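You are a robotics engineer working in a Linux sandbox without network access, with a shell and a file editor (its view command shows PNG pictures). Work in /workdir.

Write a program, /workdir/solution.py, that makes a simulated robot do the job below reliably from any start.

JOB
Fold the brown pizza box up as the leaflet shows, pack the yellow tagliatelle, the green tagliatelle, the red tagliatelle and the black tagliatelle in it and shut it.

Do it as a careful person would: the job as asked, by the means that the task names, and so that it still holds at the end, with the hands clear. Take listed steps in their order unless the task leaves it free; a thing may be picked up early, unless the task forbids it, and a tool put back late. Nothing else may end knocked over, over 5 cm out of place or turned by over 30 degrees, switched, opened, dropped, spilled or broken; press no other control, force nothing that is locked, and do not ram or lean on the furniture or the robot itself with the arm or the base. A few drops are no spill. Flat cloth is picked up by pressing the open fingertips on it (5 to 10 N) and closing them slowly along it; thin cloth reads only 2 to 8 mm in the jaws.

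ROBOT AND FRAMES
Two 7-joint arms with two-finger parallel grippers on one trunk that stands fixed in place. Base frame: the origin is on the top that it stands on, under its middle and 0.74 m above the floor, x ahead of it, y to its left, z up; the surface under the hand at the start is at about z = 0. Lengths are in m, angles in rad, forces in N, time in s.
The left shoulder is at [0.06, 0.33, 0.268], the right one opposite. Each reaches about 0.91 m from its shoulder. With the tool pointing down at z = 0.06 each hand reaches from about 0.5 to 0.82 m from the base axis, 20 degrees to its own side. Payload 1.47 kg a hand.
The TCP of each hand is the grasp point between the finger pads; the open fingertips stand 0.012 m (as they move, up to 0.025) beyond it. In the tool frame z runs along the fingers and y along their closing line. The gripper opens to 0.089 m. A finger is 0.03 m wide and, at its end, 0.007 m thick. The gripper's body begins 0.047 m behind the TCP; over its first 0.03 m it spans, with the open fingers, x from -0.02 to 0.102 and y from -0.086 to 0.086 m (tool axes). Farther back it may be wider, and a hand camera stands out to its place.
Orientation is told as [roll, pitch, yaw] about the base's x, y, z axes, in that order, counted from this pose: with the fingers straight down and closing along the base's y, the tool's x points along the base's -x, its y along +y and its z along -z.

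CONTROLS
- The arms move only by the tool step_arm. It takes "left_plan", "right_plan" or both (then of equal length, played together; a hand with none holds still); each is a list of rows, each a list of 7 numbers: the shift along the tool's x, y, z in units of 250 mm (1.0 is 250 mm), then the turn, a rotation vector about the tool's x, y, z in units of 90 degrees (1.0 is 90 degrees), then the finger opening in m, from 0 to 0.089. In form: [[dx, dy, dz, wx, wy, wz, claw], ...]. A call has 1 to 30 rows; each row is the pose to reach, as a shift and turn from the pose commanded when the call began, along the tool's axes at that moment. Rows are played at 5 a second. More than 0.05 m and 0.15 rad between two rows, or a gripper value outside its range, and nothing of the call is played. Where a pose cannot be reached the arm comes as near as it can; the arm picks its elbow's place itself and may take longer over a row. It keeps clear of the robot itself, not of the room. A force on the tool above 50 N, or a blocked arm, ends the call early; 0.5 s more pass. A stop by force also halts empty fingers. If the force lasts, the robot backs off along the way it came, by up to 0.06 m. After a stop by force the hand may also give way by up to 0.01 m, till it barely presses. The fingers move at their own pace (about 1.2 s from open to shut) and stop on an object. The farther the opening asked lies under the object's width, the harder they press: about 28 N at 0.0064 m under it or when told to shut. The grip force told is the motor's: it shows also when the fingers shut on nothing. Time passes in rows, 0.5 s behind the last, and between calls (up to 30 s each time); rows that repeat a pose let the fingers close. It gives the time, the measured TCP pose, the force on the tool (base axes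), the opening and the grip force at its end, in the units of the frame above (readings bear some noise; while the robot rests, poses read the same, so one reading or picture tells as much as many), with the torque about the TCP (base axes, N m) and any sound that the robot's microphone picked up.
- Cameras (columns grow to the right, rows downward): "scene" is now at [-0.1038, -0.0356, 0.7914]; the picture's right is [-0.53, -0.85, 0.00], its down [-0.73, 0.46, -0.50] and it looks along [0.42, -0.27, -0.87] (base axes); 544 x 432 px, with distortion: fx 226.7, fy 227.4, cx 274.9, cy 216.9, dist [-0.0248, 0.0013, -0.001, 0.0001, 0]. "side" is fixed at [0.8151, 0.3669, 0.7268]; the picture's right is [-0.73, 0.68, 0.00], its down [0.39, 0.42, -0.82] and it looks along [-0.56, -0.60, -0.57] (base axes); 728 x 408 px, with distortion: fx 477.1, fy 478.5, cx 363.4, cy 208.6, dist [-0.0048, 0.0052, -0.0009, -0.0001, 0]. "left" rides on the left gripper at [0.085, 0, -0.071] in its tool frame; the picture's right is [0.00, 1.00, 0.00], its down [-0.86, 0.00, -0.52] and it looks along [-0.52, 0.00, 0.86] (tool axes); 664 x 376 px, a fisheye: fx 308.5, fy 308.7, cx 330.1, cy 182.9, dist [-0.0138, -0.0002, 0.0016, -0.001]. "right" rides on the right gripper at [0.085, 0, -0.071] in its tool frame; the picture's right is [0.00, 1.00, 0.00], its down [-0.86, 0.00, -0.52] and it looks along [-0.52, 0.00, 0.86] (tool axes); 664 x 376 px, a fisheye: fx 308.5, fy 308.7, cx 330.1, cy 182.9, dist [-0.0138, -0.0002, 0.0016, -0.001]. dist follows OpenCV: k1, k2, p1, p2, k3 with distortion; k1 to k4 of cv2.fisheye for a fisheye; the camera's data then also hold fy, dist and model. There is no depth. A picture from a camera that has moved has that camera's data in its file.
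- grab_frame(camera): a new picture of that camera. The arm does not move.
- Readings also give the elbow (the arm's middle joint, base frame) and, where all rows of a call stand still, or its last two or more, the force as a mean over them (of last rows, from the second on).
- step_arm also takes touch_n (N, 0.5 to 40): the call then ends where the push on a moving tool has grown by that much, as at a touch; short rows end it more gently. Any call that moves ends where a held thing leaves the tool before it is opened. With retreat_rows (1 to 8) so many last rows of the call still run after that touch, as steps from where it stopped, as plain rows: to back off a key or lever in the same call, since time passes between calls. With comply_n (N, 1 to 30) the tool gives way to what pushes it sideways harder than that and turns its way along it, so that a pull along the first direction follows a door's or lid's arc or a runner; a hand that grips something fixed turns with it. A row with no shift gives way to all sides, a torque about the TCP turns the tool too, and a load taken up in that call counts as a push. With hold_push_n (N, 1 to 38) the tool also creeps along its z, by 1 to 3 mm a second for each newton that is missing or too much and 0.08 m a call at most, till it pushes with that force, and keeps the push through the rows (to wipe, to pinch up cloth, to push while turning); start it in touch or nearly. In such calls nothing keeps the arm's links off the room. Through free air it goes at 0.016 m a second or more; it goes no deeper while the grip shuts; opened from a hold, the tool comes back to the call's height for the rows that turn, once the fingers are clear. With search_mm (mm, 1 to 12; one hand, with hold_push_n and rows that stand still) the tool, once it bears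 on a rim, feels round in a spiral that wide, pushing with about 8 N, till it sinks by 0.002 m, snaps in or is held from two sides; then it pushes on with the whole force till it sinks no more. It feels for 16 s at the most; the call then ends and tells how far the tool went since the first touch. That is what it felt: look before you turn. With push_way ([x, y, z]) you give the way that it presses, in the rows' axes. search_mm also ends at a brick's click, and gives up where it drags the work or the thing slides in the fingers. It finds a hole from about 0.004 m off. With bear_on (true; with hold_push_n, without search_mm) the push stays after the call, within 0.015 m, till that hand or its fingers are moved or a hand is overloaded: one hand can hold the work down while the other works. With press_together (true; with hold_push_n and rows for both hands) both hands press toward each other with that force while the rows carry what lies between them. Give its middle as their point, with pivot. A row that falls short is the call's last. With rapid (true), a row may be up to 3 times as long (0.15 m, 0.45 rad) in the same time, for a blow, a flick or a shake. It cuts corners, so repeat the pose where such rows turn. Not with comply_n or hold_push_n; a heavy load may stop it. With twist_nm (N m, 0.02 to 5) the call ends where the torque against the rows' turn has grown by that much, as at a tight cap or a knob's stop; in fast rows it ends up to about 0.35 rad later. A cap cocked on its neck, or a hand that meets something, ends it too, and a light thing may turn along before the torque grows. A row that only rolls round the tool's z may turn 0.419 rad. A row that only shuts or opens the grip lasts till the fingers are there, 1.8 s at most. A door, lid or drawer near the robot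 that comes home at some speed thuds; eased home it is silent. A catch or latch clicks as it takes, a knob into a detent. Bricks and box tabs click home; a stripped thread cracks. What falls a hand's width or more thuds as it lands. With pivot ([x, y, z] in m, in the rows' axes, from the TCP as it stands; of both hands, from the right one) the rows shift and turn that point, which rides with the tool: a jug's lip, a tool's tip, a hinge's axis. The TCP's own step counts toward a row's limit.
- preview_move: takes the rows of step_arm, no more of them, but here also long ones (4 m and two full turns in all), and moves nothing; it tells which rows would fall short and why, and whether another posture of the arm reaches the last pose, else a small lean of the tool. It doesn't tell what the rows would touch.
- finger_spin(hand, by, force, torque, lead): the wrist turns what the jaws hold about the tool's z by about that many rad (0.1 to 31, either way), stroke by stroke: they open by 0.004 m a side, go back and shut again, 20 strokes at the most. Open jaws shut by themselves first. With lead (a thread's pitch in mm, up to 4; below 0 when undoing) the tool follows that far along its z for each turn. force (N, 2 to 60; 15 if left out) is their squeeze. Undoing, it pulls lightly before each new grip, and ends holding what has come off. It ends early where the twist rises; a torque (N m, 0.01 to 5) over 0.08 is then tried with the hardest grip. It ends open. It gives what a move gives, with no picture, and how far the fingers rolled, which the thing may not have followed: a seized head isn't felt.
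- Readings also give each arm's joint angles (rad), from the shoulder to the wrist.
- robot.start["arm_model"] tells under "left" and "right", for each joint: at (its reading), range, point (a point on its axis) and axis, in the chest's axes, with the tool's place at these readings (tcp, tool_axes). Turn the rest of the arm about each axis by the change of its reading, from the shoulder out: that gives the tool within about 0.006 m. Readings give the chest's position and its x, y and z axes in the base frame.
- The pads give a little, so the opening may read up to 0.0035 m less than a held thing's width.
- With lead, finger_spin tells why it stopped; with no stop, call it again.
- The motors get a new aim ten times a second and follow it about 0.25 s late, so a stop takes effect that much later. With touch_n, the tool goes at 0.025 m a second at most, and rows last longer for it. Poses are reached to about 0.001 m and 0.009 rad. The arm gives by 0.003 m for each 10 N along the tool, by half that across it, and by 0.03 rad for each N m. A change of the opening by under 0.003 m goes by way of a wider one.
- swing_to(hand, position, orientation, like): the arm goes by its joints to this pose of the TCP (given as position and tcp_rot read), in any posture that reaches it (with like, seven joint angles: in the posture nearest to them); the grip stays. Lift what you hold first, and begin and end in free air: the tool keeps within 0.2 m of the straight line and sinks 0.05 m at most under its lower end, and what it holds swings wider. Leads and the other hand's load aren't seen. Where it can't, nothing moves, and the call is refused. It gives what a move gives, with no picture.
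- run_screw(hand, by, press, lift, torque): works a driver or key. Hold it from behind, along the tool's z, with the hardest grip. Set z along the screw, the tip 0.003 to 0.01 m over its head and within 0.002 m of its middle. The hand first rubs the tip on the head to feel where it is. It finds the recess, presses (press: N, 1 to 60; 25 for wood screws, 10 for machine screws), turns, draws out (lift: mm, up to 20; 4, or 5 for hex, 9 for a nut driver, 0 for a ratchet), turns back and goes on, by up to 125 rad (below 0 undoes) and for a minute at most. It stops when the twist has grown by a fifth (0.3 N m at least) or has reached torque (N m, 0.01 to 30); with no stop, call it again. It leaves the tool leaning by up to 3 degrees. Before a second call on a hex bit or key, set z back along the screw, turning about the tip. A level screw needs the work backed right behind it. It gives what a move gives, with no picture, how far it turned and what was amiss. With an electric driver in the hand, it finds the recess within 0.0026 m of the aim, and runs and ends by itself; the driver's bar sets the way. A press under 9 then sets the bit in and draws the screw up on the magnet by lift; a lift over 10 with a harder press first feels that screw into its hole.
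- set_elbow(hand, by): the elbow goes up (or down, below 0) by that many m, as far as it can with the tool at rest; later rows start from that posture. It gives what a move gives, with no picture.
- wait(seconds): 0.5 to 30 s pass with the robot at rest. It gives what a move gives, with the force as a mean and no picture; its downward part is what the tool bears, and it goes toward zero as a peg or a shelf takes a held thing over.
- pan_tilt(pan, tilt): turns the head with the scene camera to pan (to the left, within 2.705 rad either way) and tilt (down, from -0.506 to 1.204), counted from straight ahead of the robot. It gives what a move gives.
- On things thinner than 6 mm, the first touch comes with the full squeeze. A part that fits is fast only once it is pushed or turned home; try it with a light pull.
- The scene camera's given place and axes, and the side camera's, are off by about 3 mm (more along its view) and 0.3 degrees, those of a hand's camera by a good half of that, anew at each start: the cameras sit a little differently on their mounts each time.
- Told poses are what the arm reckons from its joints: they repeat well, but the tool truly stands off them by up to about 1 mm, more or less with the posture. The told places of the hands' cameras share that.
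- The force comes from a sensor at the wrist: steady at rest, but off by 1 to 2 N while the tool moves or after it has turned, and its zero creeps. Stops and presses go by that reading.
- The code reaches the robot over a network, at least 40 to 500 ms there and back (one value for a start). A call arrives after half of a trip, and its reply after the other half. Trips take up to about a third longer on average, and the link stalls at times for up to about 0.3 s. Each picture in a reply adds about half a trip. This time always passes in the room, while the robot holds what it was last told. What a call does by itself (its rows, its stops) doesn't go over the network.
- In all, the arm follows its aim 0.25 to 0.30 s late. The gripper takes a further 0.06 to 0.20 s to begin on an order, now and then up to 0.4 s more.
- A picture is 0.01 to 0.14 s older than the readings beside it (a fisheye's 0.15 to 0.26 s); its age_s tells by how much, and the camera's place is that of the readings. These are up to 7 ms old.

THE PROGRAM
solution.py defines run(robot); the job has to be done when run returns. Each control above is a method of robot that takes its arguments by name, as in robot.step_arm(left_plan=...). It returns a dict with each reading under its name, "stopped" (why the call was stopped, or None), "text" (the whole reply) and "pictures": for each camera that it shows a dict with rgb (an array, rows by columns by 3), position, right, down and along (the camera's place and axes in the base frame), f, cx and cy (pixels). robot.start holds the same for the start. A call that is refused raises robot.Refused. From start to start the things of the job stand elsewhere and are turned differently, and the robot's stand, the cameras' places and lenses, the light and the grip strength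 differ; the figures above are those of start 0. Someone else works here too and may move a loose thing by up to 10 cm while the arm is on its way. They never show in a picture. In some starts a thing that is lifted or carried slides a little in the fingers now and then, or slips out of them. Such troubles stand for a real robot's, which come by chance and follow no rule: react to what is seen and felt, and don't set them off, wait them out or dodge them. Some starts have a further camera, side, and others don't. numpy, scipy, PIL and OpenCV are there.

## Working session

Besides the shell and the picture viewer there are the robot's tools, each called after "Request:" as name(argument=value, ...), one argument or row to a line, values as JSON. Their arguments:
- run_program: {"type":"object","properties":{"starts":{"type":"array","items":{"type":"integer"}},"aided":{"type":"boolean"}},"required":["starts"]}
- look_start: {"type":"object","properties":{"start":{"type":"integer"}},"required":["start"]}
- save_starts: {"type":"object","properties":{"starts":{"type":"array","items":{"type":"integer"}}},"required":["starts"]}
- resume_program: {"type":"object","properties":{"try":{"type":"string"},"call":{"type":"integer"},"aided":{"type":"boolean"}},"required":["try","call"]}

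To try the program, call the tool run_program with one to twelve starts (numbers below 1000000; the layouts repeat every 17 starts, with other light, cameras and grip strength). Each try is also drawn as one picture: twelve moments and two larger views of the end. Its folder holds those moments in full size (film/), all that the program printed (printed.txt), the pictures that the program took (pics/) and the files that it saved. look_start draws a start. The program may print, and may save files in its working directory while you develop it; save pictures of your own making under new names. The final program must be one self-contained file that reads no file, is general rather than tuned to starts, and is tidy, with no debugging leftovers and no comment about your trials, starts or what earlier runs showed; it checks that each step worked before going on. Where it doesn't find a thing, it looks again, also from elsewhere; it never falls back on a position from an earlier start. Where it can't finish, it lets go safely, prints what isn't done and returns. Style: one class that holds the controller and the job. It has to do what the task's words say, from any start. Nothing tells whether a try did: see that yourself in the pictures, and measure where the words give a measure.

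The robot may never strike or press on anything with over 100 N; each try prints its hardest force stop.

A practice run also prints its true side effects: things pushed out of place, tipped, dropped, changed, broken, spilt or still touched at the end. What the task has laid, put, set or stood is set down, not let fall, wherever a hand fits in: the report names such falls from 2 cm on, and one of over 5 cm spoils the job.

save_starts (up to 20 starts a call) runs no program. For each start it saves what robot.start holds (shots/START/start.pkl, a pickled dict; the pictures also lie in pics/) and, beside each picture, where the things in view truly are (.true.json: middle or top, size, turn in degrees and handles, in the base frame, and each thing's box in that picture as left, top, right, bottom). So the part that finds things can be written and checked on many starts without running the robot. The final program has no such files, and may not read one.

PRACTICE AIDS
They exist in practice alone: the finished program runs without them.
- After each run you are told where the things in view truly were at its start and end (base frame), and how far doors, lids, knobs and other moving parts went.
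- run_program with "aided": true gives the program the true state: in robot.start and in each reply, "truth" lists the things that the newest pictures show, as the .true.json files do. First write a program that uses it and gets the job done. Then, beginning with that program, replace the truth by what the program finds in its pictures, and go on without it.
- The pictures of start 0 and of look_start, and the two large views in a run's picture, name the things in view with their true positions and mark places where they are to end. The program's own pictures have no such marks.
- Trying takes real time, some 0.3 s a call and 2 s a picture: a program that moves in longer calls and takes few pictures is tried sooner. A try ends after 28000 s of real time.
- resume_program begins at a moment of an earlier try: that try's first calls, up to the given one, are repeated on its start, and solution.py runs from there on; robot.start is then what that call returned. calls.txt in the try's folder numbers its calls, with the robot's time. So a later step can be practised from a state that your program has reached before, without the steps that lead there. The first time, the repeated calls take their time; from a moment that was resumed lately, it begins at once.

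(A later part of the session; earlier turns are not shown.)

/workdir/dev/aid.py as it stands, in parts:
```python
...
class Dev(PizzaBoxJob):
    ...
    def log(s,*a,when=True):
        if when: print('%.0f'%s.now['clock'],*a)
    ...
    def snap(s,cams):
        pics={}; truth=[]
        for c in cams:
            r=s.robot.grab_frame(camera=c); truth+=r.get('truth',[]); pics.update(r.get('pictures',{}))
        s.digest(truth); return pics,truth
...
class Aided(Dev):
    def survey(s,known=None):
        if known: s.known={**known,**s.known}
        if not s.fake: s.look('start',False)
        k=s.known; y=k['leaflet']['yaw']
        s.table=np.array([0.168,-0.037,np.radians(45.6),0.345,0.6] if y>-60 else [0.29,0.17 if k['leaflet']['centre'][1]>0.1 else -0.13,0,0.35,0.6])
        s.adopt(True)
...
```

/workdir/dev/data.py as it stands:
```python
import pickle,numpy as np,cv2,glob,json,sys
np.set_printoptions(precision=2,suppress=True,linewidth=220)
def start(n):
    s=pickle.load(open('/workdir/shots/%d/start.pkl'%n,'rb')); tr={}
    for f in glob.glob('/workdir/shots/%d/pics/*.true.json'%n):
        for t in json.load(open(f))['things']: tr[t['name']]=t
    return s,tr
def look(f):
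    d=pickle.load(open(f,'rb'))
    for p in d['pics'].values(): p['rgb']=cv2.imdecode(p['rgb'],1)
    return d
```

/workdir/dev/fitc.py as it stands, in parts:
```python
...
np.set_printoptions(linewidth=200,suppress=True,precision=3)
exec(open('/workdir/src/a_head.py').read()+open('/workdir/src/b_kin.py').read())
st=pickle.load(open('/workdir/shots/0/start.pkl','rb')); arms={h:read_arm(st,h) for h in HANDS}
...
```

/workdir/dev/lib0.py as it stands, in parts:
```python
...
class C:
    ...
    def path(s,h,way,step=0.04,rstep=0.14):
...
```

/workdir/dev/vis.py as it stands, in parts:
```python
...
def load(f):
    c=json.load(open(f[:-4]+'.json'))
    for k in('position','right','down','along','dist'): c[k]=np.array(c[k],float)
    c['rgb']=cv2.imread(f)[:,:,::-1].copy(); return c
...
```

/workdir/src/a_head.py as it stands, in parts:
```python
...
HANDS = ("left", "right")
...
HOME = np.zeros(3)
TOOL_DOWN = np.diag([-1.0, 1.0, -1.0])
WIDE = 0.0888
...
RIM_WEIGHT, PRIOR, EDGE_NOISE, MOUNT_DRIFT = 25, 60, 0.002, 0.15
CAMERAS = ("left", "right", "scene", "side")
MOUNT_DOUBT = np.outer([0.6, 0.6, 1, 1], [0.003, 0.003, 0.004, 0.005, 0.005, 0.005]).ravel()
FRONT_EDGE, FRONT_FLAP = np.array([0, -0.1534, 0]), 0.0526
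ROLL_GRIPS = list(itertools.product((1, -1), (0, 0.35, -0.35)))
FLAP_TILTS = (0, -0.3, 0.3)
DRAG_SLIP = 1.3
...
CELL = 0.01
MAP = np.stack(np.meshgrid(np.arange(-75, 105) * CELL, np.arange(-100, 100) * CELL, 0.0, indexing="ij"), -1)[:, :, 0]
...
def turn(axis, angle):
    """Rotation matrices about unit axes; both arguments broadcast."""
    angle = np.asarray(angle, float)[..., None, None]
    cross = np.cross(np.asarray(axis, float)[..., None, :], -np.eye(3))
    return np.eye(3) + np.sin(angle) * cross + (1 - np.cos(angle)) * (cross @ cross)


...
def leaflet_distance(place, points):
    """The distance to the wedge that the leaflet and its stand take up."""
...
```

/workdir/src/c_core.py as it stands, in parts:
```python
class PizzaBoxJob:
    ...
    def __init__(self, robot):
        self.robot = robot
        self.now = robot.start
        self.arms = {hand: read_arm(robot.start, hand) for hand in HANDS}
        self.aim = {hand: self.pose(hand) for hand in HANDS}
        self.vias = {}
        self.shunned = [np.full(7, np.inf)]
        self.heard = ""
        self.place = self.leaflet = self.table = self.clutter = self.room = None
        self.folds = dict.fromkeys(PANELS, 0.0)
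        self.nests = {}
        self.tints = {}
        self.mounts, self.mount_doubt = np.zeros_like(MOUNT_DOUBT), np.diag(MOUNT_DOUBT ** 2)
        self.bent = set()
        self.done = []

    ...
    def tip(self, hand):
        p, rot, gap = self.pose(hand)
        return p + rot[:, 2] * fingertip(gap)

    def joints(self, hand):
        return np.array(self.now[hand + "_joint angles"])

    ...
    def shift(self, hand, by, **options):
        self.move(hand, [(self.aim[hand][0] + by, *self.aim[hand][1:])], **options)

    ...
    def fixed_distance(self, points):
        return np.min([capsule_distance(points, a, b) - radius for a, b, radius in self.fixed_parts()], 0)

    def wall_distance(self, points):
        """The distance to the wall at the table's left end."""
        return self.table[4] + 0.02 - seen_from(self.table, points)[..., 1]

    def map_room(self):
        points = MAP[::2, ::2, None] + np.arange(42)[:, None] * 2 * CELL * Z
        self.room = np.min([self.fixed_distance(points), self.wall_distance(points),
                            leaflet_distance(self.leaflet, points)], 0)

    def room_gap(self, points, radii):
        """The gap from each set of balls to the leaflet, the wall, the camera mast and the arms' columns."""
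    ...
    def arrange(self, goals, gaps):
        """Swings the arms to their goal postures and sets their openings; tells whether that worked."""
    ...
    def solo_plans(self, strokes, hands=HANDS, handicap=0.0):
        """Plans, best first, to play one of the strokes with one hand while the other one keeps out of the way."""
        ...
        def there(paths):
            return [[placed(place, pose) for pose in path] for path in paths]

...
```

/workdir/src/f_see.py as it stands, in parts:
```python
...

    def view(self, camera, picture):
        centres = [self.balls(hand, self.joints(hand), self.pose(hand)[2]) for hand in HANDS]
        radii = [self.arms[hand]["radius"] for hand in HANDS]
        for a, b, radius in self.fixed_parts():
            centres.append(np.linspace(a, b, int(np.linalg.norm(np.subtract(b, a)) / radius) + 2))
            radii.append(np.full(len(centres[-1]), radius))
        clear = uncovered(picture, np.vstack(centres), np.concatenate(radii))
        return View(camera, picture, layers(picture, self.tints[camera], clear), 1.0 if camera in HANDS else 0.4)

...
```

View /workdir/start0/pics/000_scene.png

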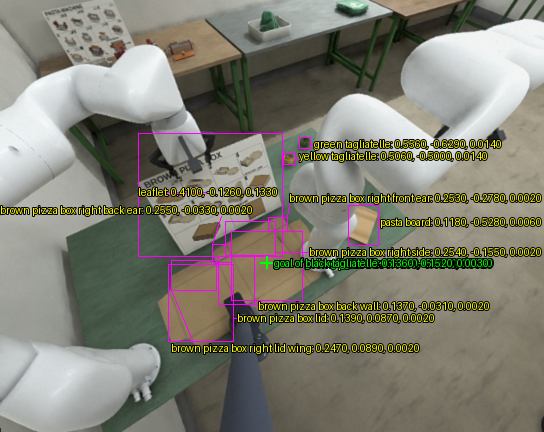

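```bash
cd /workdir && cat > /tmp/l1.py <<'E'
import sys; sys.path.insert(0,'/workdir/dev')
from data import *
for n in range(17):
    s,t=start(n)
    def f(k,y=True):
        if k not in t: return '-'
        return '(%.2f,%.2f%s)'%(*t[k]['centre'][:2],',%.0f'%t[k]['yaw'] if y else '')
    print(n,'box',f('brown pizza box'),'leaf',f('leaflet'),'board',f('pasta board'),'tray',f('crumb tray'),*[c[0]+f(c+' tagliatelle',False) for c in('yellow','green','red','black')],'side' in s['pictures'])
print(sorted(t))
E
python /tmp/l1.py; python dev/mont.py 4 0.7 shots/{1,3,6,9}/pics/000_{scene,left,right}.png 2>&1 | tail -1; cat dev/mont.py
```

```text
0 box (0.14,-0.15,-1) leaf (0.41,-0.13,-91) board (0.12,-0.53,-60) tray - y(0.51,-0.50) g(0.56,-0.63) r(0.14,-0.47) b(0.18,-0.54) True
1 box (0.14,-0.15,6) leaf (0.45,-0.06,-80) board (0.14,-0.52,-84) tray (0.37,-0.62,-3) y(0.47,-0.36) g(0.56,-0.58) r(0.18,-0.47) b(0.19,-0.56) True
2 box (0.11,-0.17,2) leaf (0.51,-0.17,-94) board (0.09,-0.51,-85) tray (0.37,-0.62,-3) y(0.39,-0.49) g(0.56,-0.53) r(0.14,-0.47) b(0.15,-0.55) True
3 box (0.14,-0.15,56) leaf (0.29,0.08,-42) board (0.30,-0.43,-70) tray (0.56,-0.32,42) y(0.55,-0.12) g(0.71,-0.26) r(0.34,-0.37) b(0.37,-0.46) True
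4 box (0.10,-0.16,43) leaf (0.30,0.07,-31) board (0.34,-0.41,-64) tray (0.56,-0.32,42) y(0.54,-0.09) g(0.66,-0.17) r(0.36,-0.34) b(0.40,-0.42) True
5 box (0.17,-0.13,-3) leaf (0.43,-0.06,-92) board (0.13,-0.53,-78) tray (0.37,-0.62,-3) y(0.38,-0.41) g(0.51,-0.68) r(0.17,-0.47) b(0.19,-0.56) True
6 box (0.19,0.13,9) leaf (0.49,0.17,-82) board - tray (0.37,-0.32,-3) y(0.43,-0.13) g(0.57,-0.31) r(0.22,-0.14) b(0.22,-0.22) True
7 box (0.12,-0.16,5) leaf (0.47,-0.17,-81) board (0.12,-0.52,-102) tray - y(0.47,-0.53) g(0.58,-0.66) r(0.18,-0.49) b(0.16,-0.57) True
8 box (0.14,-0.14,-2) leaf (0.41,-0.14,-83) board (0.16,-0.52,-96) tray (0.37,-0.62,-3) y(0.38,-0.48) g(0.51,-0.61) r(0.21,-0.48) b(0.20,-0.57) True
9 box (0.11,-0.16,-1) leaf (0.47,-0.19,-84) board (0.10,-0.52,-104) tray - y(0.39,-0.50) g(0.57,-0.63) r(0.16,-0.49) b(0.14,-0.58) True
10 box (0.08,-0.16,2) leaf (0.46,-0.11,-94) board (0.13,-0.52,-89) tray (0.37,-0.62,-3) y(0.48,-0.53) g(0.56,-0.65) r(0.18,-0.48) b(0.18,-0.57) True
11 box (0.19,-0.14,-5) leaf (0.47,-0.09,-88) board (0.15,-0.52,-67) tray - y(0.44,-0.37) g(0.51,-0.52) r(0.18,-0.46) b(0.22,-0.54) True
12 box (0.18,-0.14,9) leaf (0.45,-0.12,-82) board (0.15,-0.49,-83) tray (0.37,-0.62,-3) y(0.46,-0.46) g(0.50,-0.56) r(0.19,-0.44) b(0.20,-0.53) True
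13 box (0.20,-0.17,-6) leaf (0.47,-0.19,-86) board (0.15,-0.50,-77) tray - y(0.47,-0.53) g(0.52,-0.66) r(0.19,-0.45) b(0.21,-0.53) True
14 box (0.06,0.17,-6) leaf (0.48,0.20,-88) board (0.14,-0.18,-87) tray (0.37,-0.32,-3) y(0.55,-0.12) g(0.54,-0.27) r(0.19,-0.14) b(0.20,-0.23) True
15 box (0.20,-0.13,-23) leaf (0.51,-0.18,-92) board (0.20,-0.48,-87) tray (0.37,-0.62,-3) y(0.47,-0.54) g(0.55,-0.53) r(0.25,-0.44) b(0.26,-0.53) True
16 box (0.16,-0.13,-6) leaf (0.43,-0.06,-91) board - tray - y(0.49,-0.52) g(0.55,-0.63) r(0.30,-0.43) b(0.30,-0.52) True
['black tagliatelle', 'brown pizza box', 'brown pizza box back wall', 'brown pizza box front wall', 'brown pizza box inside', 'brown pizza box left back ear', 'brown pizza box lid', 'brown pizza box lid flap', 'brown pizza box right back ear', 'brown pizza box right front ear', 'brown pizza box right lid wing', 'brown pizza box right side', 'green tagliatelle', 'leaflet', 'red tagliatelle', 'yellow tagliatelle']
import sys,cv2,numpy as np,glob,os
def mont(files,out,cols=2,scale=1.0,rot=False):
    ims=[]
    for f in files:
        im=cv2.imread(f)
        if rot: im=im[::-1,::-1].copy()
        im=cv2.resize(im,None,fx=scale,fy=scale,interpolation=cv2.INTER_CUBIC if scale>1 else cv2.INTER_AREA)
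        cv2.putText(im,os.path.basename(f)[:-4],(5,16),0,0.55,(0,0,255),2); ims.append(im)
    H=max(i.shape[0] for i in ims);W=max(i.shape[1] for i in ims)
    ims=[cv2.copyMakeBorder(i,0,H-i.shape[0],0,W-i.shape[1],0) for i in ims]
    while len(ims)%cols: ims.append(ims[0]*0)
    cv2.imwrite(out,np.vstack([np.hstack(ims[i:i+cols]) for i in range(0,len(ims),cols)]))
if __name__=='__main__':
    mont(sys.argv[3:],'/workdir/pics/m.png',int(sys.argv[1]),float(sys.argv[2]))
```

```bash
cd /workdir && cp -r src dev/src_v4 && python - <<'E'
import re
def sub(f,a,b,n=1):
    s=open(f).read(); assert s.count(a)>=1,(f,a); open(f,'w').write(s.replace(a,b) if n==0 else s.replace(a,b,n))
sub('src/a_head.py','''CAMERAS = ("left", "right", "scene", "side")
''','''CAMERAS = ("left", "right", "scene", "side")
LENS, LENS_TILT = np.array([0.085, 0, -0.071]), 0.544
LOOKOUTS = [(0.3, -0.42), (0.3, 0.2), (0.2, -0.12), (0.48, -0.3), (0.15, -0.6), (0.45, 0.05), (0.3, 0.45), (0.45, -0.55)]
HEADROOM = 0.29
''')
sub('src/c_core.py','''        self.place = self.leaflet = self.table = self.clutter = self.room = None
''','''        self.place, self.leaflet, self.clutter, self.room = HOME, None, None, None
        self.table = np.array([0, 0, 0, 1, self.arms["left"]["point"][0, 1] + 0.12])
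''')
sub('src/c_core.py','''    def map_room(self):
        points = MAP[::2, ::2, None] + np.arange(42)[:, None] * 2 * CELL * Z
        self.room = np.min([self.fixed_distance(points), self.wall_distance(points),
                            leaflet_distance(self.leaflet, points)], 0)
''','''    def map_room(self):
        """Charts the distance to what the arms must not touch; till the leaflet is found, that is all that is low."""
        points = MAP[::2, ::2, None] + np.arange(42)[:, None] * 2 * CELL * Z
        things = points[..., 2] - HEADROOM if self.leaflet is None else leaflet_distance(self.leaflet, points)
        self.room, self.vias = np.min([self.fixed_distance(points), self.wall_distance(points), things], 0), {}
''')
sub('src/f_see.py','''    def view(self, camera, picture):
''','''    def look_from(self, point, hands=HANDS, height=0.5):
        """Holds a hand's camera straight over a point; gives that hand, or None where neither gets there."""
        yaws = np.arange(12) * np.pi / 6
        rots = turn(Z, yaws) @ TOOL_DOWN @ turn(Y, LENS_TILT)
        strokes = [[(np.array([*point[:2], height]) - rot @ LENS, rot, WIDE)] for rot in rots]
        for plan in self.solo_plans(strokes, hands, np.abs(np.sin(yaws)))[:3]:
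            if self.arrange(plan.goals, {plan.hand: WIDE}):
                self.log("lookout", point, plan.hand, plan.stroke, round(plan.cost, 2))
                return plan.hand
        return None

    def view(self, camera, picture):
''')
E
cat > dev/x9.py <<'E'
def run(robot):
    j=Aided(robot); j.map_room(); out=[]
    def rec(cams):
        if j.fake: return
        pics,truth=j.snap(cams)
        out.append(dict(pics={c:{**p,'rgb':cv2.imencode('.png',p['rgb'])[1]} for c,p in pics.items()},q={h:j.joints(h).tolist() for h in HANDS},gap={h:j.aim[h][2] for h in HANDS}))
    out.append(dict(pics={c:{**p,'rgb':cv2.imencode('.png',p['rgb'])[1]} for c,p in robot.start['pictures'].items()},q={h:j.joints(h).tolist() for h in HANDS},gap={h:j.aim[h][2] for h in HANDS}))
    for h in HANDS:
        if j.tip(h)[2]<HEADROOM+0.05: j.shift(h,(HEADROOM+0.05-j.tip(h)[2])*Z)
    for k,p in enumerate(LOOKOUTS[:4]):
        h=j.look_from(p,[('right',),('left',),HANDS,HANDS][k])
        if h: rec(['scene',h] if k==1 else [h])
        else: print('none',p)
    if not j.fake: pickle.dump(dict(shots=out,known=j.known,tplace=j.tplace,start={k:v for k,v in robot.start.items() if k not in('pictures','truth')}),open('survey.pkl','wb'))
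    print('real',round(time.time()-j.t0),'sim',round(j.now['clock']))
E
dev/mk.sh dev/x9.py; for n in 0 3 4 6 14 15; do OMP_NUM_THREADS=1 python dev/fake.py $n; done
```

```text
4 lookout (0.3, -0.42) right 0 0.35
6 lookout (0.3, 0.2) left 0 0.41
8 lookout (0.2, -0.12) left 0 0.3
11 lookout (0.48, -0.3) right 6 0.39
real 0 sim 11
3 lookout (0.3, -0.42) right 0 0.29
5 lookout (0.3, 0.2) left 0 0.38
7 lookout (0.2, -0.12) left 0 0.3
11 lookout (0.48, -0.3) right 6 0.39
real 0 sim 11
4 lookout (0.3, -0.42) right 0 0.27
6 lookout (0.3, 0.2) left 0 0.4
7 lookout (0.2, -0.12) left 0 0.3
11 lookout (0.48, -0.3) right 6 0.39
real 0 sim 11
4 lookout (0.3, -0.42) right 0 0.42
6 lookout (0.3, 0.2) left 0 0.39
7 lookout (0.2, -0.12) right 0 0.21
11 lookout (0.48, -0.3) right 6 0.39
real 0 sim 11
3 lookout (0.3, -0.42) right 0 0.42
5 lookout (0.3, 0.2) left 0 0.38
7 lookout (0.2, -0.12) right 0 0.21
10 lookout (0.48, -0.3) right 6 0.39
real 0 sim 10
5 lookout (0.3, -0.42) right 0 0.35
6 lookout (0.3, 0.2) left 0 0.37
8 lookout (0.2, -0.12) left 0 0.3
12 lookout (0.48, -0.3) right 6 0.39
real 0 sim 12
```

Request:
run_program(
  starts=[17,20,21,23,27,31,32,33],
  aided=true,
)

```text
start 17: the program ran to its end; ended at 12 s after 11 calls; force stops 0; side effects: none; picture: runs/047_start17/film.png
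truly, at the start (base frame, m): brown pizza box middle [0.136, -0.154, 0.002], turned -1.0 degrees; yellow tagliatelle middle [0.505, -0.5, 0.014], turned 104.0 degrees; brown pizza box inside top [0.136, -0.152, 0.003], turned -1.0 degrees; green tagliatelle middle [0.556, -0.629, 0.014], turned -16.0 degrees; red tagliatelle middle [0.14, -0.465, 0.026], turned -160.0 degrees; black tagliatelle middle [0.183, -0.542, 0.026], turned -120.0 degrees; leaflet middle [0.409, -0.126, 0.133], turned -91.0 degrees; brown pizza box right back ear middle [0.255, -0.033, 0.002], turned to 0.0 degrees (shut 90.0, open 0.0); pasta board middle [0.118, -0.528, 0.006], turned -60.0 degrees; brown pizza box right side middle [0.254, -0.156, 0.002], turned to 0.0 degrees (shut 90.0, open 0.0); brown pizza box right lid wing middle [0.247, 0.089, 0.002], turned to 0.0 degrees (shut 90.0, open 0.0); brown pizza box back wall middle [0.137, -0.031, 0.002], turned to -0.0 degrees (shut 90.0, open 0.0); brown pizza box right front ear middle [0.253, -0.278, 0.002], turned to -0.0 degrees (shut 90.0, open 0.0); brown pizza box lid middle [0.139, 0.087, 0.002], turned to 0.0 degrees (shut 90.0, open 0.0); crumb tray middle [0.37, -0.62, 0.01], turned -3.0 degrees
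truly, at the end (base frame, m): brown pizza box middle [0.136, -0.154, 0.002], turned -1.0 degrees; yellow tagliatelle middle [0.505, -0.5, 0.014], turned 104.0 degrees; brown pizza box inside top [0.136, -0.152, 0.003], turned -1.0 degrees; green tagliatelle middle [0.556, -0.629, 0.014], turned -16.0 degrees; red tagliatelle middle [0.14, -0.465, 0.026], turned -160.0 degrees; black tagliatelle middle [0.183, -0.542, 0.026], turned -120.0 degrees; leaflet middle [0.409, -0.126, 0.133], turned -91.0 degrees; brown pizza box right side middle [0.254, -0.156, 0.002], turned to 0.0 degrees (shut 90.0, open 0.0); brown pizza box right back ear middle [0.255, -0.033, 0.002], turned to 0.0 degrees (shut 90.0, open 0.0); brown pizza box back wall middle [0.137, -0.031, 0.002], turned to -0.0 degrees (shut 90.0, open 0.0); brown pizza box right front ear middle [0.253, -0.278, 0.002], turned to -0.0 degrees (shut 90.0, open 0.0); brown pizza box front wall middle [0.134, -0.277, 0.002], turned to -0.0 degrees (shut 90.0, open 0.0); brown pizza box right lid wing middle [0.247, 0.089, 0.002], turned to 0.0 degrees (shut 90.0, open 0.0); brown pizza box wall top middle [0.134, -0.307, 0.002], turned to -0.0 degrees (shut 90.0, open 0.0)
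truly, parts that move: brown pizza box right back ear turns from 90 (shut) to 0 (open) degrees: 0 at the start, 0 to 0 on the way, 0 at the end; brown pizza box right side turns from 90 (shut) to 0 (open) degrees: 0 at the start, 0 to 0 on the way, 0 at the end; brown pizza box right lid wing turns from 90 (shut) to 0 (open) degrees: 0 at the start, 0 to 0 on the way, 0 at the end; brown pizza box back wall turns from 90 (shut) to 0 (open) degrees: -0 at the start, -0 to -0 on the way, -0 at the end; brown pizza box right front ear turns from 90 (shut) to 0 (open) degrees: -0 at the start, -0 to -0 on the way, -0 at the end; brown pizza box lid turns from 90 (shut) to 0 (open) degrees: 0 at the start, 0 to 0 on the way, 0 at the end; brown pizza box lid flap turns from 90 (shut) to 0 (open) degrees: 0 at the start, 0 to 0 on the way, 0 at the end; brown pizza box front wall turns from 90 (shut) to 0 (open) degrees: -0 at the start, -0 to -0 on the way, -0 at the end
4 lookout (0.3, -0.42) right 0 0.34
6 lookout (0.3, 0.2) left 0 0.41
8 lookout (0.2, -0.12) left 0 0.3
12 lookout (0.48, -0.3) right 6 0.39
real 20 sim 12

start 20: the program ran to its end; ended at 11 s after 11 calls; force stops 0; side effects: none; picture: runs/047_start20/film.png
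truly, at the start (base frame, m): brown pizza box middle [0.144, -0.146, 0.002], turned 56.0 degrees; yellow tagliatelle middle [0.549, -0.116, 0.014], turned 118.0 degrees; brown pizza box inside top [0.143, -0.145, 0.003], turned 56.0 degrees; green tagliatelle middle [0.713, -0.255, 0.014], turned 66.0 degrees; red tagliatelle middle [0.337, -0.374, 0.026], turned -170.0 degrees; black tagliatelle middle [0.366, -0.457, 0.026], turned -130.0 degrees; leaflet middle [0.289, 0.082, 0.133], turned -42.0 degrees; brown pizza box right front ear middle [0.312, -0.118, 0.002], turned to -0.0 degrees (shut 90.0, open 0.0); brown pizza box right side middle [0.211, -0.049, 0.002], turned to 0.0 degrees (shut 90.0, open 0.0); pasta board middle [0.304, -0.432, 0.006], turned -70.0 degrees; brown pizza box front wall middle [0.246, -0.216, 0.002], turned to -0.0 degrees (shut 90.0, open 0.0); brown pizza box wall top middle [0.271, -0.233, 0.002], turned to -0.0 degrees (shut 90.0, open 0.0); brown pizza box inner wall middle [0.295, -0.249, 0.002], turned to -0.0 degrees (shut 90.0, open 0.0); brown pizza box right back ear middle [0.11, 0.02, 0.002], turned to 0.0 degrees (shut 90.0, open 0.0); crumb tray middle [0.559, -0.318, 0.01], turned 42.0 degrees; brown pizza box left front ear middle [0.179, -0.313, 0.002], turned to -0.0 degrees (shut 90.0, open 0.0)
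truly, at the end (base frame, m): brown pizza box middle [0.144, -0.146, 0.002], turned 56.0 degrees; yellow tagliatelle middle [0.549, -0.116, 0.014], turned 118.0 degrees; brown pizza box inside top [0.143, -0.145, 0.003], turned 56.0 degrees; green tagliatelle middle [0.713, -0.255, 0.014], turned 66.0 degrees; red tagliatelle middle [0.337, -0.374, 0.026], turned -170.0 degrees; black tagliatelle middle [0.366, -0.457, 0.026], turned -130.0 degrees; leaflet middle [0.289, 0.082, 0.133], turned -42.0 degrees; brown pizza box right side middle [0.211, -0.049, 0.002], turned to 0.0 degrees (shut 90.0, open 0.0); brown pizza box right front ear middle [0.312, -0.118, 0.002], turned to -0.0 degrees (shut 90.0, open 0.0); brown pizza box front wall middle [0.246, -0.216, 0.002], turned to -0.0 degrees (shut 90.0, open 0.0); crumb tray middle [0.559, -0.318, 0.01], turned 42.0 degrees; brown pizza box wall top middle [0.271, -0.233, 0.002], turned to -0.0 degrees (shut 90.0, open 0.0); brown pizza box inner wall middle [0.295, -0.249, 0.002], turned to -0.0 degrees (shut 90.0, open 0.0); pasta board middle [0.304, -0.432, 0.006], turned -70.0 degrees; brown pizza box right back ear middle [0.11, 0.02, 0.002], turned to 0.0 degrees (shut 90.0, open 0.0); brown pizza box back wall middle [0.043, -0.077, 0.002], turned to -0.0 degrees (shut 90.0, open 0.0)
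truly, parts that move: brown pizza box right front ear turns from 90 (shut) to 0 (open) degrees: -0 at the start, -0 to -0 on the way, -0 at the end; brown pizza box right side turns from 90 (shut) to 0 (open) degrees: 0 at the start, 0 to 0 on the way, 0 at the end; brown pizza box front wall turns from 90 (shut) to 0 (open) degrees: -0 at the start, -0 to -0 on the way, -0 at the end; brown pizza box wall top turns from 90 (shut) to 0 (open) degrees: -0 at the start, -0 to -0 on the way, -0 at the end; brown pizza box inner wall turns from 90 (shut) to 0 (open) degrees: -0 at the start, -0 to -0 on the way, -0 at the end; brown pizza box right back ear turns from 90 (shut) to 0 (open) degrees: 0 at the start, 0 to 0 on the way, 0 at the end; brown pizza box left front ear turns from 90 (shut) to 0 (open) degrees: -0 at the start, -0 to -0 on the way, -0 at the end; brown pizza box back wall turns from 90 (shut) to 0 (open) degrees: -0 at the start, -0 to -0 on the way, -0 at the end
4 lookout (0.3, -0.42) right 0 0.29
6 lookout (0.3, 0.2) left 0 0.4
8 lookout (0.2, -0.12) left 0 0.3
11 lookout (0.48, -0.3) right 6 0.39
real 19 sim 11

start 21: the program ran to its end; ended at 16 s after 11 calls; force stops 0; side effects: none; picture: runs/047_start21/film.png
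truly, at the start (base frame, m): brown pizza box middle [0.103, -0.156, 0.002], turned 43.0 degrees; yellow tagliatelle middle [0.537, -0.093, 0.014], turned 163.0 degrees; brown pizza box inside top [0.102, -0.155, 0.003], turned 43.0 degrees; green tagliatelle middle [0.658, -0.174, 0.014], turned 90.0 degrees; red tagliatelle middle [0.365, -0.344, 0.026], turned -164.0 degrees; black tagliatelle middle [0.403, -0.423, 0.026], turned -124.0 degrees; leaflet middle [0.297, 0.072, 0.133], turned -31.0 degrees; pasta board middle [0.339, -0.405, 0.006], turned -64.0 degrees; brown pizza box right front ear middle [0.273, -0.164, 0.002], turned to -0.0 degrees (shut 90.0, open 0.0); brown pizza box right side middle [0.189, -0.075, 0.002], turned to 0.0 degrees (shut 90.0, open 0.0); brown pizza box inner wall middle [0.228, -0.289, 0.002], turned to -0.0 degrees (shut 90.0, open 0.0); crumb tray middle [0.559, -0.318, 0.01], turned 42.0 degrees; brown pizza box right back ear middle [0.105, 0.014, 0.002], turned to 0.0 degrees (shut 90.0, open 0.0); brown pizza box front wall middle [0.188, -0.245, 0.002], turned to -0.0 degrees (shut 90.0, open 0.0); brown pizza box wall top middle [0.208, -0.267, 0.002], turned to -0.0 degrees (shut 90.0, open 0.0)
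truly, at the end (base frame, m): brown pizza box middle [0.103, -0.156, 0.002], turned 43.0 degrees; yellow tagliatelle middle [0.537, -0.093, 0.014], turned 163.0 degrees; brown pizza box inside top [0.102, -0.155, 0.003], turned 43.0 degrees; green tagliatelle middle [0.658, -0.174, 0.014], turned 90.0 degrees; red tagliatelle middle [0.365, -0.344, 0.026], turned -164.0 degrees; black tagliatelle middle [0.403, -0.423, 0.026], turned -124.0 degrees; leaflet middle [0.297, 0.072, 0.133], turned -31.0 degrees; brown pizza box right front ear middle [0.273, -0.164, 0.002], turned to -0.0 degrees (shut 90.0, open 0.0); brown pizza box right side middle [0.189, -0.075, 0.002], turned to 0.0 degrees (shut 90.0, open 0.0); crumb tray middle [0.559, -0.318, 0.01], turned 42.0 degrees; brown pizza box front wall middle [0.188, -0.245, 0.002], turned to -0.0 degrees (shut 90.0, open 0.0); pasta board middle [0.339, -0.405, 0.006], turned -64.0 degrees; brown pizza box wall top middle [0.208, -0.267, 0.002], turned to -0.0 degrees (shut 90.0, open 0.0); brown pizza box inner wall middle [0.228, -0.289, 0.002], turned to -0.0 degrees (shut 90.0, open 0.0); brown pizza box right back ear middle [0.105, 0.014, 0.002], turned to 0.0 degrees (shut 90.0, open 0.0)
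truly, parts that move: brown pizza box right front ear turns from 90 (shut) to 0 (open) degrees: -0 at the start, -0 to -0 on the way, -0 at the end; brown pizza box right side turns from 90 (shut) to 0 (open) degrees: 0 at the start, 0 to 0 on the way, 0 at the end; brown pizza box inner wall turns from 90 (shut) to 0 (open) degrees: -0 at the start, -0 to -0 on the way, -0 at the end; brown pizza box right back ear turns from 90 (shut) to 0 (open) degrees: 0 at the start, 0 to 0 on the way, 0 at the end; brown pizza box front wall turns from 90 (shut) to 0 (open) degrees: -0 at the start, -0 to -0 on the way, -0 at the end; brown pizza box wall top turns from 90 (shut) to 0 (open) degrees: -0 at the start, -0 to -0 on the way, -0 at the end
4 lookout (0.3, -0.42) right 0 0.28
7 lookout (0.3, 0.2) left 0 0.4
11 lookout (0.2, -0.12) left 0 0.3
15 lookout (0.48, -0.3) right 6 0.39
real 22 sim 15

start 23: the program ran to its end; ended at 14 s after 11 calls; force stops 0; side effects: none; picture: runs/047_start23/film.png
truly, at the start (base frame, m): brown pizza box middle [0.188, 0.134, 0.002], turned 9.0 degrees; yellow tagliatelle middle [0.432, -0.129, 0.014], turned 86.0 degrees; brown pizza box inside top [0.188, 0.135, 0.003], turned 9.0 degrees; green tagliatelle middle [0.567, -0.309, 0.014], turned 40.0 degrees; red tagliatelle middle [0.222, -0.136, 0.026], turned 169.0 degrees; black tagliatelle middle [0.221, -0.224, 0.026], turned -151.0 degrees; leaflet middle [0.489, 0.166, 0.133], turned -82.0 degrees; crumb tray middle [0.37, -0.32, 0.01], turned -3.0 degrees; brown pizza box right front ear middle [0.324, 0.032, 0.002], turned to -0.0 degrees (shut 90.0, open 0.0); brown pizza box right side middle [0.304, 0.153, 0.002], turned to 0.0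 degrees (shut 90.0, open 0.0); pasta board middle [0.171, -0.179, 0.006], turned -91.0 degrees; brown pizza box wall top middle [0.213, -0.018, 0.002], turned to -0.0 degrees (shut 90.0, open 0.0); brown pizza box front wall middle [0.208, 0.012, 0.002], turned to -0.0 degrees (shut 90.0, open 0.0); brown pizza box inner wall middle [0.218, -0.047, 0.002], turned to -0.0 degrees (shut 90.0, open 0.0); brown pizza box right back ear middle [0.284, 0.274, 0.002], turned to 0.0 degrees (shut 90.0, open 0.0)
truly, at the end (base frame, m): brown pizza box middle [0.188, 0.134, 0.002], turned 9.0 degrees; yellow tagliatelle middle [0.432, -0.129, 0.014], turned 86.0 degrees; brown pizza box inside top [0.188, 0.135, 0.003], turned 9.0 degrees; green tagliatelle middle [0.567, -0.309, 0.014], turned 40.0 degrees; red tagliatelle middle [0.222, -0.136, 0.026], turned 169.0 degrees; black tagliatelle middle [0.221, -0.224, 0.026], turned -151.0 degrees; leaflet middle [0.489, 0.166, 0.133], turned -82.0 degrees; crumb tray middle [0.37, -0.32, 0.01], turned -3.0 degrees; brown pizza box right side middle [0.304, 0.153, 0.002], turned to 0.0 degrees (shut 90.0, open 0.0); brown pizza box right back ear middle [0.284, 0.274, 0.002], turned to 0.0 degrees (shut 90.0, open 0.0); brown pizza box right front ear middle [0.324, 0.032, 0.002], turned to -0.0 degrees (shut 90.0, open 0.0); brown pizza box back wall middle [0.168, 0.255, 0.002], turned to -0.0 degrees (shut 90.0, open 0.0); brown pizza box right lid wing middle [0.254, 0.393, 0.002], turned to 0.0 degrees (shut 90.0, open 0.0)
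truly, parts that move: brown pizza box right front ear turns from 90 (shut) to 0 (open) degrees: -0 at the start, -0 to -0 on the way, -0 at the end; brown pizza box right side turns from 90 (shut) to 0 (open) degrees: 0 at the start, 0 to 0 on the way, 0 at the end; brown pizza box wall top turns from 90 (shut) to 0 (open) degrees: -0 at the start, -0 to -0 on the way, -0 at the end; brown pizza box front wall turns from 90 (shut) to 0 (open) degrees: -0 at the start, -0 to -0 on the way, -0 at the end; brown pizza box inner wall turns from 90 (shut) to 0 (open) degrees: -0 at the start, -0 to -0 on the way, -0 at the end; brown pizza box right back ear turns from 90 (shut) to 0 (open) degrees: 0 at the start, 0 to 0 on the way, 0 at the end; brown pizza box back wall turns from 90 (shut) to 0 (open) degrees: -0 at the start, -0 to -0 on the way, -0 at the end; brown pizza box right lid wing turns from 90 (shut) to 0 (open) degrees: 0 at the start, 0 to 0 on the way, 0 at the end
4 lookout (0.3, -0.42) right 0 0.41
6 lookout (0.3, 0.2) left 0 0.36
9 lookout (0.2, -0.12) right 0 0.21
13 lookout (0.48, -0.3) right 6 0.39
real 23 sim 13

start 27: the program ran to its end; ended at 13 s after 11 calls; force stops 0; side effects: none; picture: runs/047_start27/film.png
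truly, at the start (base frame, m): brown pizza box middle [0.079, -0.16, 0.002], turned 2.0 degrees; yellow tagliatelle middle [0.482, -0.532, 0.014], turned 88.0 degrees; brown pizza box inside top [0.079, -0.158, 0.003], turned 2.0 degrees; green tagliatelle middle [0.559, -0.646, 0.014], turned 33.0 degrees; red tagliatelle middle [0.177, -0.478, 0.026], turned 171.0 degrees; black tagliatelle middle [0.179, -0.566, 0.026], turned -149.0 degrees; leaflet middle [0.457, -0.112, 0.133], turned -94.0 degrees; pasta board middle [0.128, -0.524, 0.006], turned -89.0 degrees; brown pizza box right back ear middle [0.193, -0.033, 0.002], turned to 0.0 degrees (shut 90.0, open 0.0); brown pizza box right side middle [0.197, -0.156, 0.002], turned to 0.0 degrees (shut 90.0, open 0.0); brown pizza box right lid wing middle [0.178, 0.089, 0.002], turned to 0.0 degrees (shut 90.0, open 0.0); crumb tray middle [0.37, -0.62, 0.01], turned -3.0 degrees; brown pizza box right front ear middle [0.201, -0.278, 0.002], turned to -0.0 degrees (shut 90.0, open 0.0)
truly, at the end (base frame, m): brown pizza box middle [0.079, -0.16, 0.002], turned 2.0 degrees; yellow tagliatelle middle [0.482, -0.532, 0.014], turned 88.0 degrees; brown pizza box inside top [0.079, -0.158, 0.003], turned 2.0 degrees; green tagliatelle middle [0.559, -0.646, 0.014], turned 33.0 degrees; red tagliatelle middle [0.177, -0.478, 0.026], turned 171.0 degrees; black tagliatelle middle [0.179, -0.566, 0.026], turned -149.0 degrees; leaflet middle [0.457, -0.112, 0.133], turned -94.0 degrees; brown pizza box right side middle [0.197, -0.156, 0.002], turned to 0.0 degrees (shut 90.0, open 0.0); brown pizza box right back ear middle [0.193, -0.033, 0.002], turned to 0.0 degrees (shut 90.0, open 0.0); brown pizza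 box right front ear middle [0.201, -0.278, 0.002], turned to -0.0 degrees (shut 90.0, open 0.0); brown pizza box back wall middle [0.075, -0.036, 0.002], turned to -0.0 degrees (shut 90.0, open 0.0); brown pizza box right lid wing middle [0.178, 0.089, 0.002], turned to 0.0 degrees (shut 90.0, open 0.0)
truly, parts that move: brown pizza box right back ear turns from 90 (shut) to 0 (open) degrees: 0 at the start, 0 to 0 on the way, 0 at the end; brown pizza box right side turns from 90 (shut) to 0 (open) degrees: 0 at the start, 0 to 0 on the way, 0 at the end; brown pizza box right lid wing turns from 90 (shut) to 0 (open) degrees: 0 at the start, 0 to 0 on the way, 0 at the end; brown pizza box right front ear turns from 90 (shut) to 0 (open) degrees: -0 at the start, -0 to -0 on the way, -0 at the end; brown pizza box back wall turns from 90 (shut) to 0 (open) degrees: -0 at the start, -0 to -0 on the way, -0 at the end
5 lookout (0.3, -0.42) right 0 0.34
7 lookout (0.3, 0.2) left 0 0.37
9 lookout (0.2, -0.12) left 0 0.3
12 lookout (0.48, -0.3) right 6 0.39
real 21 sim 12

start 31: the program ran to its end; ended at 12 s after 11 calls; force stops 0; side effects: none; picture: runs/047_start31/film.png
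truly, at the start (base frame, m): brown pizza box middle [0.061, 0.166, 0.002], turned -6.0 degrees; yellow tagliatelle middle [0.545, -0.12, 0.014], turned 92.0 degrees; brown pizza box inside top [0.061, 0.168, 0.003], turned -6.0 degrees; green tagliatelle middle [0.536, -0.273, 0.014], turned 26.0 degrees; red tagliatelle middle [0.191, -0.137, 0.026], turned 173.0 degrees; black tagliatelle middle [0.196, -0.225, 0.026], turned -147.0 degrees; leaflet middle [0.48, 0.202, 0.133], turned -88.0 degrees; crumb tray middle [0.37, -0.32, 0.01], turned -3.0 degrees; brown pizza box right side middle [0.179, 0.154, 0.002], turned to 0.0 degrees (shut 90.0, open 0.0); brown pizza box right back ear middle [0.19, 0.276, 0.002], turned to 0.0 degrees (shut 90.0, open 0.0); brown pizza box right front ear middle [0.166, 0.032, 0.002], turned to -0.0 degrees (shut 90.0, open 0.0); pasta board middle [0.144, -0.183, 0.006], turned -87.0 degrees; brown pizza box right lid wing middle [0.193, 0.399, 0.002], turned to 0.0 degrees (shut 90.0, open 0.0)
truly, at the end (base frame, m): brown pizza box middle [0.061, 0.166, 0.002], turned -6.0 degrees; yellow tagliatelle middle [0.545, -0.12, 0.014], turned 92.0 degrees; brown pizza box inside top [0.061, 0.168, 0.003], turned -6.0 degrees; green tagliatelle middle [0.536, -0.273, 0.014], turned 26.0 degrees; red tagliatelle middle [0.191, -0.137, 0.026], turned 173.0 degrees; black tagliatelle middle [0.196, -0.225, 0.026], turned -147.0 degrees; leaflet middle [0.48, 0.202, 0.133], turned -88.0 degrees; crumb tray middle [0.37, -0.32, 0.01], turned -3.0 degrees; brown pizza box right side middle [0.179, 0.154, 0.002], turned to 0.0 degrees (shut 90.0, open 0.0); brown pizza box right back ear middle [0.19, 0.276, 0.002], turned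 to 0.0 degrees (shut 90.0, open 0.0)
truly, parts that move: brown pizza box right side turns from 90 (shut) to 0 (open) degrees: 0 at the start, 0 to 0 on the way, 0 at the end; brown pizza box right back ear turns from 90 (shut) to 0 (open) degrees: 0 at the start, 0 to 0 on the way, 0 at the end; brown pizza box right front ear turns from 90 (shut) to 0 (open) degrees: -0 at the start, -0 to -0 on the way, -0 at the end; brown pizza box right lid wing turns from 90 (shut) to 0 (open) degrees: 0 at the start, 0 to 0 on the way, 0 at the end
4 lookout (0.3, -0.42) right 0 0.43
6 lookout (0.3, 0.2) left 0 0.39
8 lookout (0.2, -0.12) right 0 0.21
12 lookout (0.48, -0.3) right 6 0.39
real 20 sim 12

start 32: the program ran to its end; ended at 15 s after 11 calls; force stops 0; side effects: none; picture: runs/047_start32/film.png
truly, at the start (base frame, m): brown pizza box middle [0.199, -0.126, 0.002], turned -23.0 degrees; yellow tagliatelle middle [0.466, -0.538, 0.014], turned 92.0 degrees; brown pizza box inside top [0.2, -0.124, 0.003], turned -23.0 degrees; green tagliatelle middle [0.548, -0.529, 0.014], turned 12.0 degrees; red tagliatelle middle [0.251, -0.437, 0.026], turned 173.0 degrees; black tagliatelle middle [0.255, -0.525, 0.026], turned -147.0 degrees; leaflet middle [0.512, -0.179, 0.133], turned -92.0 degrees; brown pizza box right lid wing middle [0.394, 0.057, 0.002], turned to 0.0 degrees (shut 90.0, open 0.0); brown pizza box right back ear middle [0.355, -0.059, 0.002], turned to 0.0 degrees (shut 90.0, open 0.0); brown pizza box lid middle [0.293, 0.096, 0.002], turned to 0.0 degrees (shut 90.0, open 0.0); pasta board middle [0.203, -0.483, 0.006], turned -87.0 degrees; brown pizza box back wall middle [0.247, -0.012, 0.002], turned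 to -0.0 degrees (shut 90.0, open 0.0); brown pizza box right side middle [0.308, -0.172, 0.002], turned to 0.0 degrees (shut 90.0, open 0.0); brown pizza box lid flap middle [0.338, 0.201, 0.002], turned to 0.0 degrees (shut 90.0, open 0.0); crumb tray middle [0.37, -0.62, 0.01], turned -3.0 degrees
truly, at the end (base frame, m): brown pizza box middle [0.199, -0.126, 0.002], turned -23.0 degrees; yellow tagliatelle middle [0.466, -0.538, 0.014], turned 92.0 degrees; brown pizza box inside top [0.2, -0.124, 0.003], turned -23.0 degrees; green tagliatelle middle [0.548, -0.529, 0.014], turned 12.0 degrees; red tagliatelle middle [0.251, -0.437, 0.026], turned 173.0 degrees; black tagliatelle middle [0.255, -0.525, 0.026], turned -147.0 degrees; leaflet middle [0.512, -0.179, 0.133], turned -92.0 degrees; brown pizza box right side middle [0.308, -0.172, 0.002], turned to 0.0 degrees (shut 90.0, open 0.0); brown pizza box back wall middle [0.247, -0.012, 0.002], turned to -0.0 degrees (shut 90.0, open 0.0); brown pizza box right back ear middle [0.355, -0.059, 0.002], turned to 0.0 degrees (shut 90.0, open 0.0); brown pizza box front wall middle [0.151, -0.239, 0.002], turned to -0.0 degrees (shut 90.0, open 0.0); brown pizza box left side middle [0.09, -0.08, 0.002], turned to 0.0 degrees (shut 90.0, open 0.0); brown pizza box right front ear middle [0.26, -0.285, 0.002], turned to -0.0 degrees (shut 90.0, open 0.0); brown pizza box wall top middle [0.139, -0.267, 0.002], turned to -0.0 degrees (shut 90.0, open 0.0); brown pizza box left back ear middle [0.138, 0.033, 0.002], turned to 0.0 degrees (shut 90.0, open 0.0); brown pizza box inner wall middle [0.128, -0.294, 0.002], turned to -0.0 degrees (shut 90.0, open 0.0)
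truly, parts that move: brown pizza box right lid wing turns from 90 (shut) to 0 (open) degrees: 0 at the start, 0 to 0 on the way, 0 at the end; brown pizza box right back ear turns from 90 (shut) to 0 (open) degrees: 0 at the start, 0 to 0 on the way, 0 at the end; brown pizza box lid turns from 90 (shut) to 0 (open) degrees: 0 at the start, 0 to 0 on the way, 0 at the end; brown pizza box back wall turns from 90 (shut) to 0 (open) degrees: -0 at the start, -0 to -0 on the way, -0 at the end; brown pizza box right side turns from 90 (shut) to 0 (open) degrees: 0 at the start, 0 to 0 on the way, 0 at the end; brown pizza box lid flap turns from 90 (shut) to 0 (open) degrees: 0 at the start, 0 to 0 on the way, 0 at the end; brown pizza box right front ear turns from 90 (shut) to 0 (open) degrees: -0 at the start, -0 to -0 on the way, -0 at the end; brown pizza box left lid wing turns from 90 (shut) to 0 (open) degrees: 0 at the start, 0 to 0 on the way, 0 at the end
5 lookout (0.3, -0.42) right 0 0.34
7 lookout (0.3, 0.2) left 0 0.37
10 lookout (0.2, -0.12) left 0 0.3
14 lookout (0.48, -0.3) right 6 0.39
real 24 sim 14

start 33: the program ran to its end; ended at 11 s after 11 calls; force stops 0; side effects: none; picture: runs/047_start33/film.png
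truly, at the start (base frame, m): brown pizza box middle [0.163, -0.131, 0.002], turned -6.0 degrees; yellow tagliatelle middle [0.494, -0.523, 0.014], turned 69.0 degrees; brown pizza box inside top [0.163, -0.129, 0.003], turned -6.0 degrees; green tagliatelle middle [0.55, -0.626, 0.014], turned 16.0 degrees; red tagliatelle middle [0.298, -0.435, 0.026], turned 170.0 degrees; black tagliatelle middle [0.297, -0.523, 0.026], turned -150.0 degrees; leaflet middle [0.434, -0.063, 0.133], turned -91.0 degrees; pasta board middle [0.248, -0.479, 0.006], turned -90.0 degrees; crumb tray middle [0.37, -0.62, 0.01], turned -3.0 degrees; brown pizza box right back ear middle [0.294, -0.022, 0.002], turned to 0.0 degrees (shut 90.0, open 0.0); brown pizza box right lid wing middle [0.298, 0.1, 0.002], turned to 0.0 degrees (shut 90.0, open 0.0); brown pizza box right side middle [0.28, -0.144, 0.002], turned to 0.0 degrees (shut 90.0, open 0.0); brown pizza box right front ear middle [0.266, -0.266, 0.002], turned to -0.0 degrees (shut 90.0, open 0.0); brown pizza box inner wall middle [0.142, -0.312, 0.002], turned to -0.0 degrees (shut 90.0, open 0.0); brown pizza box wall top middle [0.146, -0.283, 0.002], turned to -0.0 degrees (shut 90.0, open 0.0); brown pizza box back wall middle [0.177, -0.008, 0.002], turned to -0.0 degrees (shut 90.0, open 0.0)
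truly, at the end (base frame, m): brown pizza box middle [0.163, -0.131, 0.002], turned -6.0 degrees; yellow tagliatelle middle [0.494, -0.523, 0.014], turned 69.0 degrees; brown pizza box inside top [0.163, -0.129, 0.003], turned -6.0 degrees; green tagliatelle middle [0.55, -0.626, 0.014], turned 16.0 degrees; red tagliatelle middle [0.298, -0.435, 0.026], turned 170.0 degrees; black tagliatelle middle [0.297, -0.523, 0.026], turned -150.0 degrees; leaflet middle [0.434, -0.063, 0.133], turned -91.0 degrees; brown pizza box right side middle [0.28, -0.144, 0.002], turned to 0.0 degrees (shut 90.0, open 0.0); brown pizza box right back ear middle [0.294, -0.022, 0.002], turned to 0.0 degrees (shut 90.0, open 0.0); brown pizza box back wall middle [0.177, -0.008, 0.002], turned to -0.0 degrees (shut 90.0, open 0.0); brown pizza box right front ear middle [0.266, -0.266, 0.002], turned to -0.0 degrees (shut 90.0, open 0.0); brown pizza box front wall middle [0.149, -0.253, 0.002], turned to -0.0 degrees (shut 90.0, open 0.0); brown pizza box wall top middle [0.146, -0.283, 0.002], turned to -0.0 degrees (shut 90.0, open 0.0); brown pizza box left side middle [0.045, -0.118, 0.002], turned to 0.0 degrees (shut 90.0, open 0.0); brown pizza box inner wall middle [0.142, -0.312, 0.002], turned to -0.0 degrees (shut 90.0, open 0.0); brown pizza box left back ear middle [0.059, 0.004, 0.002], turned to 0.0 degrees (shut 90.0, open 0.0)
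truly, parts that move: brown pizza box right back ear turns from 90 (shut) to 0 (open) degrees: 0 at the start, 0 to 0 on the way, 0 at the end; brown pizza box right lid wing turns from 90 (shut) to 0 (open) degrees: 0 at the start, 0 to 0 on the way, 0 at the end; brown pizza box right side turns from 90 (shut) to 0 (open) degrees: 0 at the start, 0 to 0 on the way, 0 at the end; brown pizza box right front ear turns from 90 (shut) to 0 (open) degrees: -0 at the start, -0 to -0 on the way, -0 at the end; brown pizza box inner wall turns from 90 (shut) to 0 (open) degrees: -0 at the start, -0 to -0 on the way, -0 at the end; brown pizza box wall top turns from 90 (shut) to 0 (open) degrees: -0 at the start, -0 to -0 on the way, -0 at the end; brown pizza box back wall turns from 90 (shut) to 0 (open) degrees: -0 at the start, -0 to -0 on the way, -0 at the end; brown pizza box front wall turns from 90 (shut) to 0 (open) degrees: -0 at the start, -0 to -0 on the way, -0 at the end
4 lookout (0.3, -0.42) right 0 0.29
5 lookout (0.3, 0.2) left 0 0.36
8 lookout (0.2, -0.12) left 0 0.3
11 lookout (0.48, -0.3) right 6 0.39
real 21 sim 11
```

```bash
cd /workdir && cat > /tmp/s1.py <<'E'
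import sys; sys.path.insert(0,'/workdir/dev')
from data import *
ims=[]
for n in sys.argv[1:]:
    d=pickle.load(open('runs/047_start%s/survey.pkl'%n,'rb')); row=[]
    for s in d['shots'][1:]:
        for c,p in s['pics'].items():
            if c!='scene': row.append(cv2.resize(cv2.imdecode(p['rgb'],1)[:,:,::-1],(480,272),interpolation=cv2.INTER_AREA))
    ims.append(np.hstack(row))
cv2.imwrite('pics/m.png',np.vstack(ims))
E
python /tmp/s1.py 17 20 23 32
```

```text
(no output)
```

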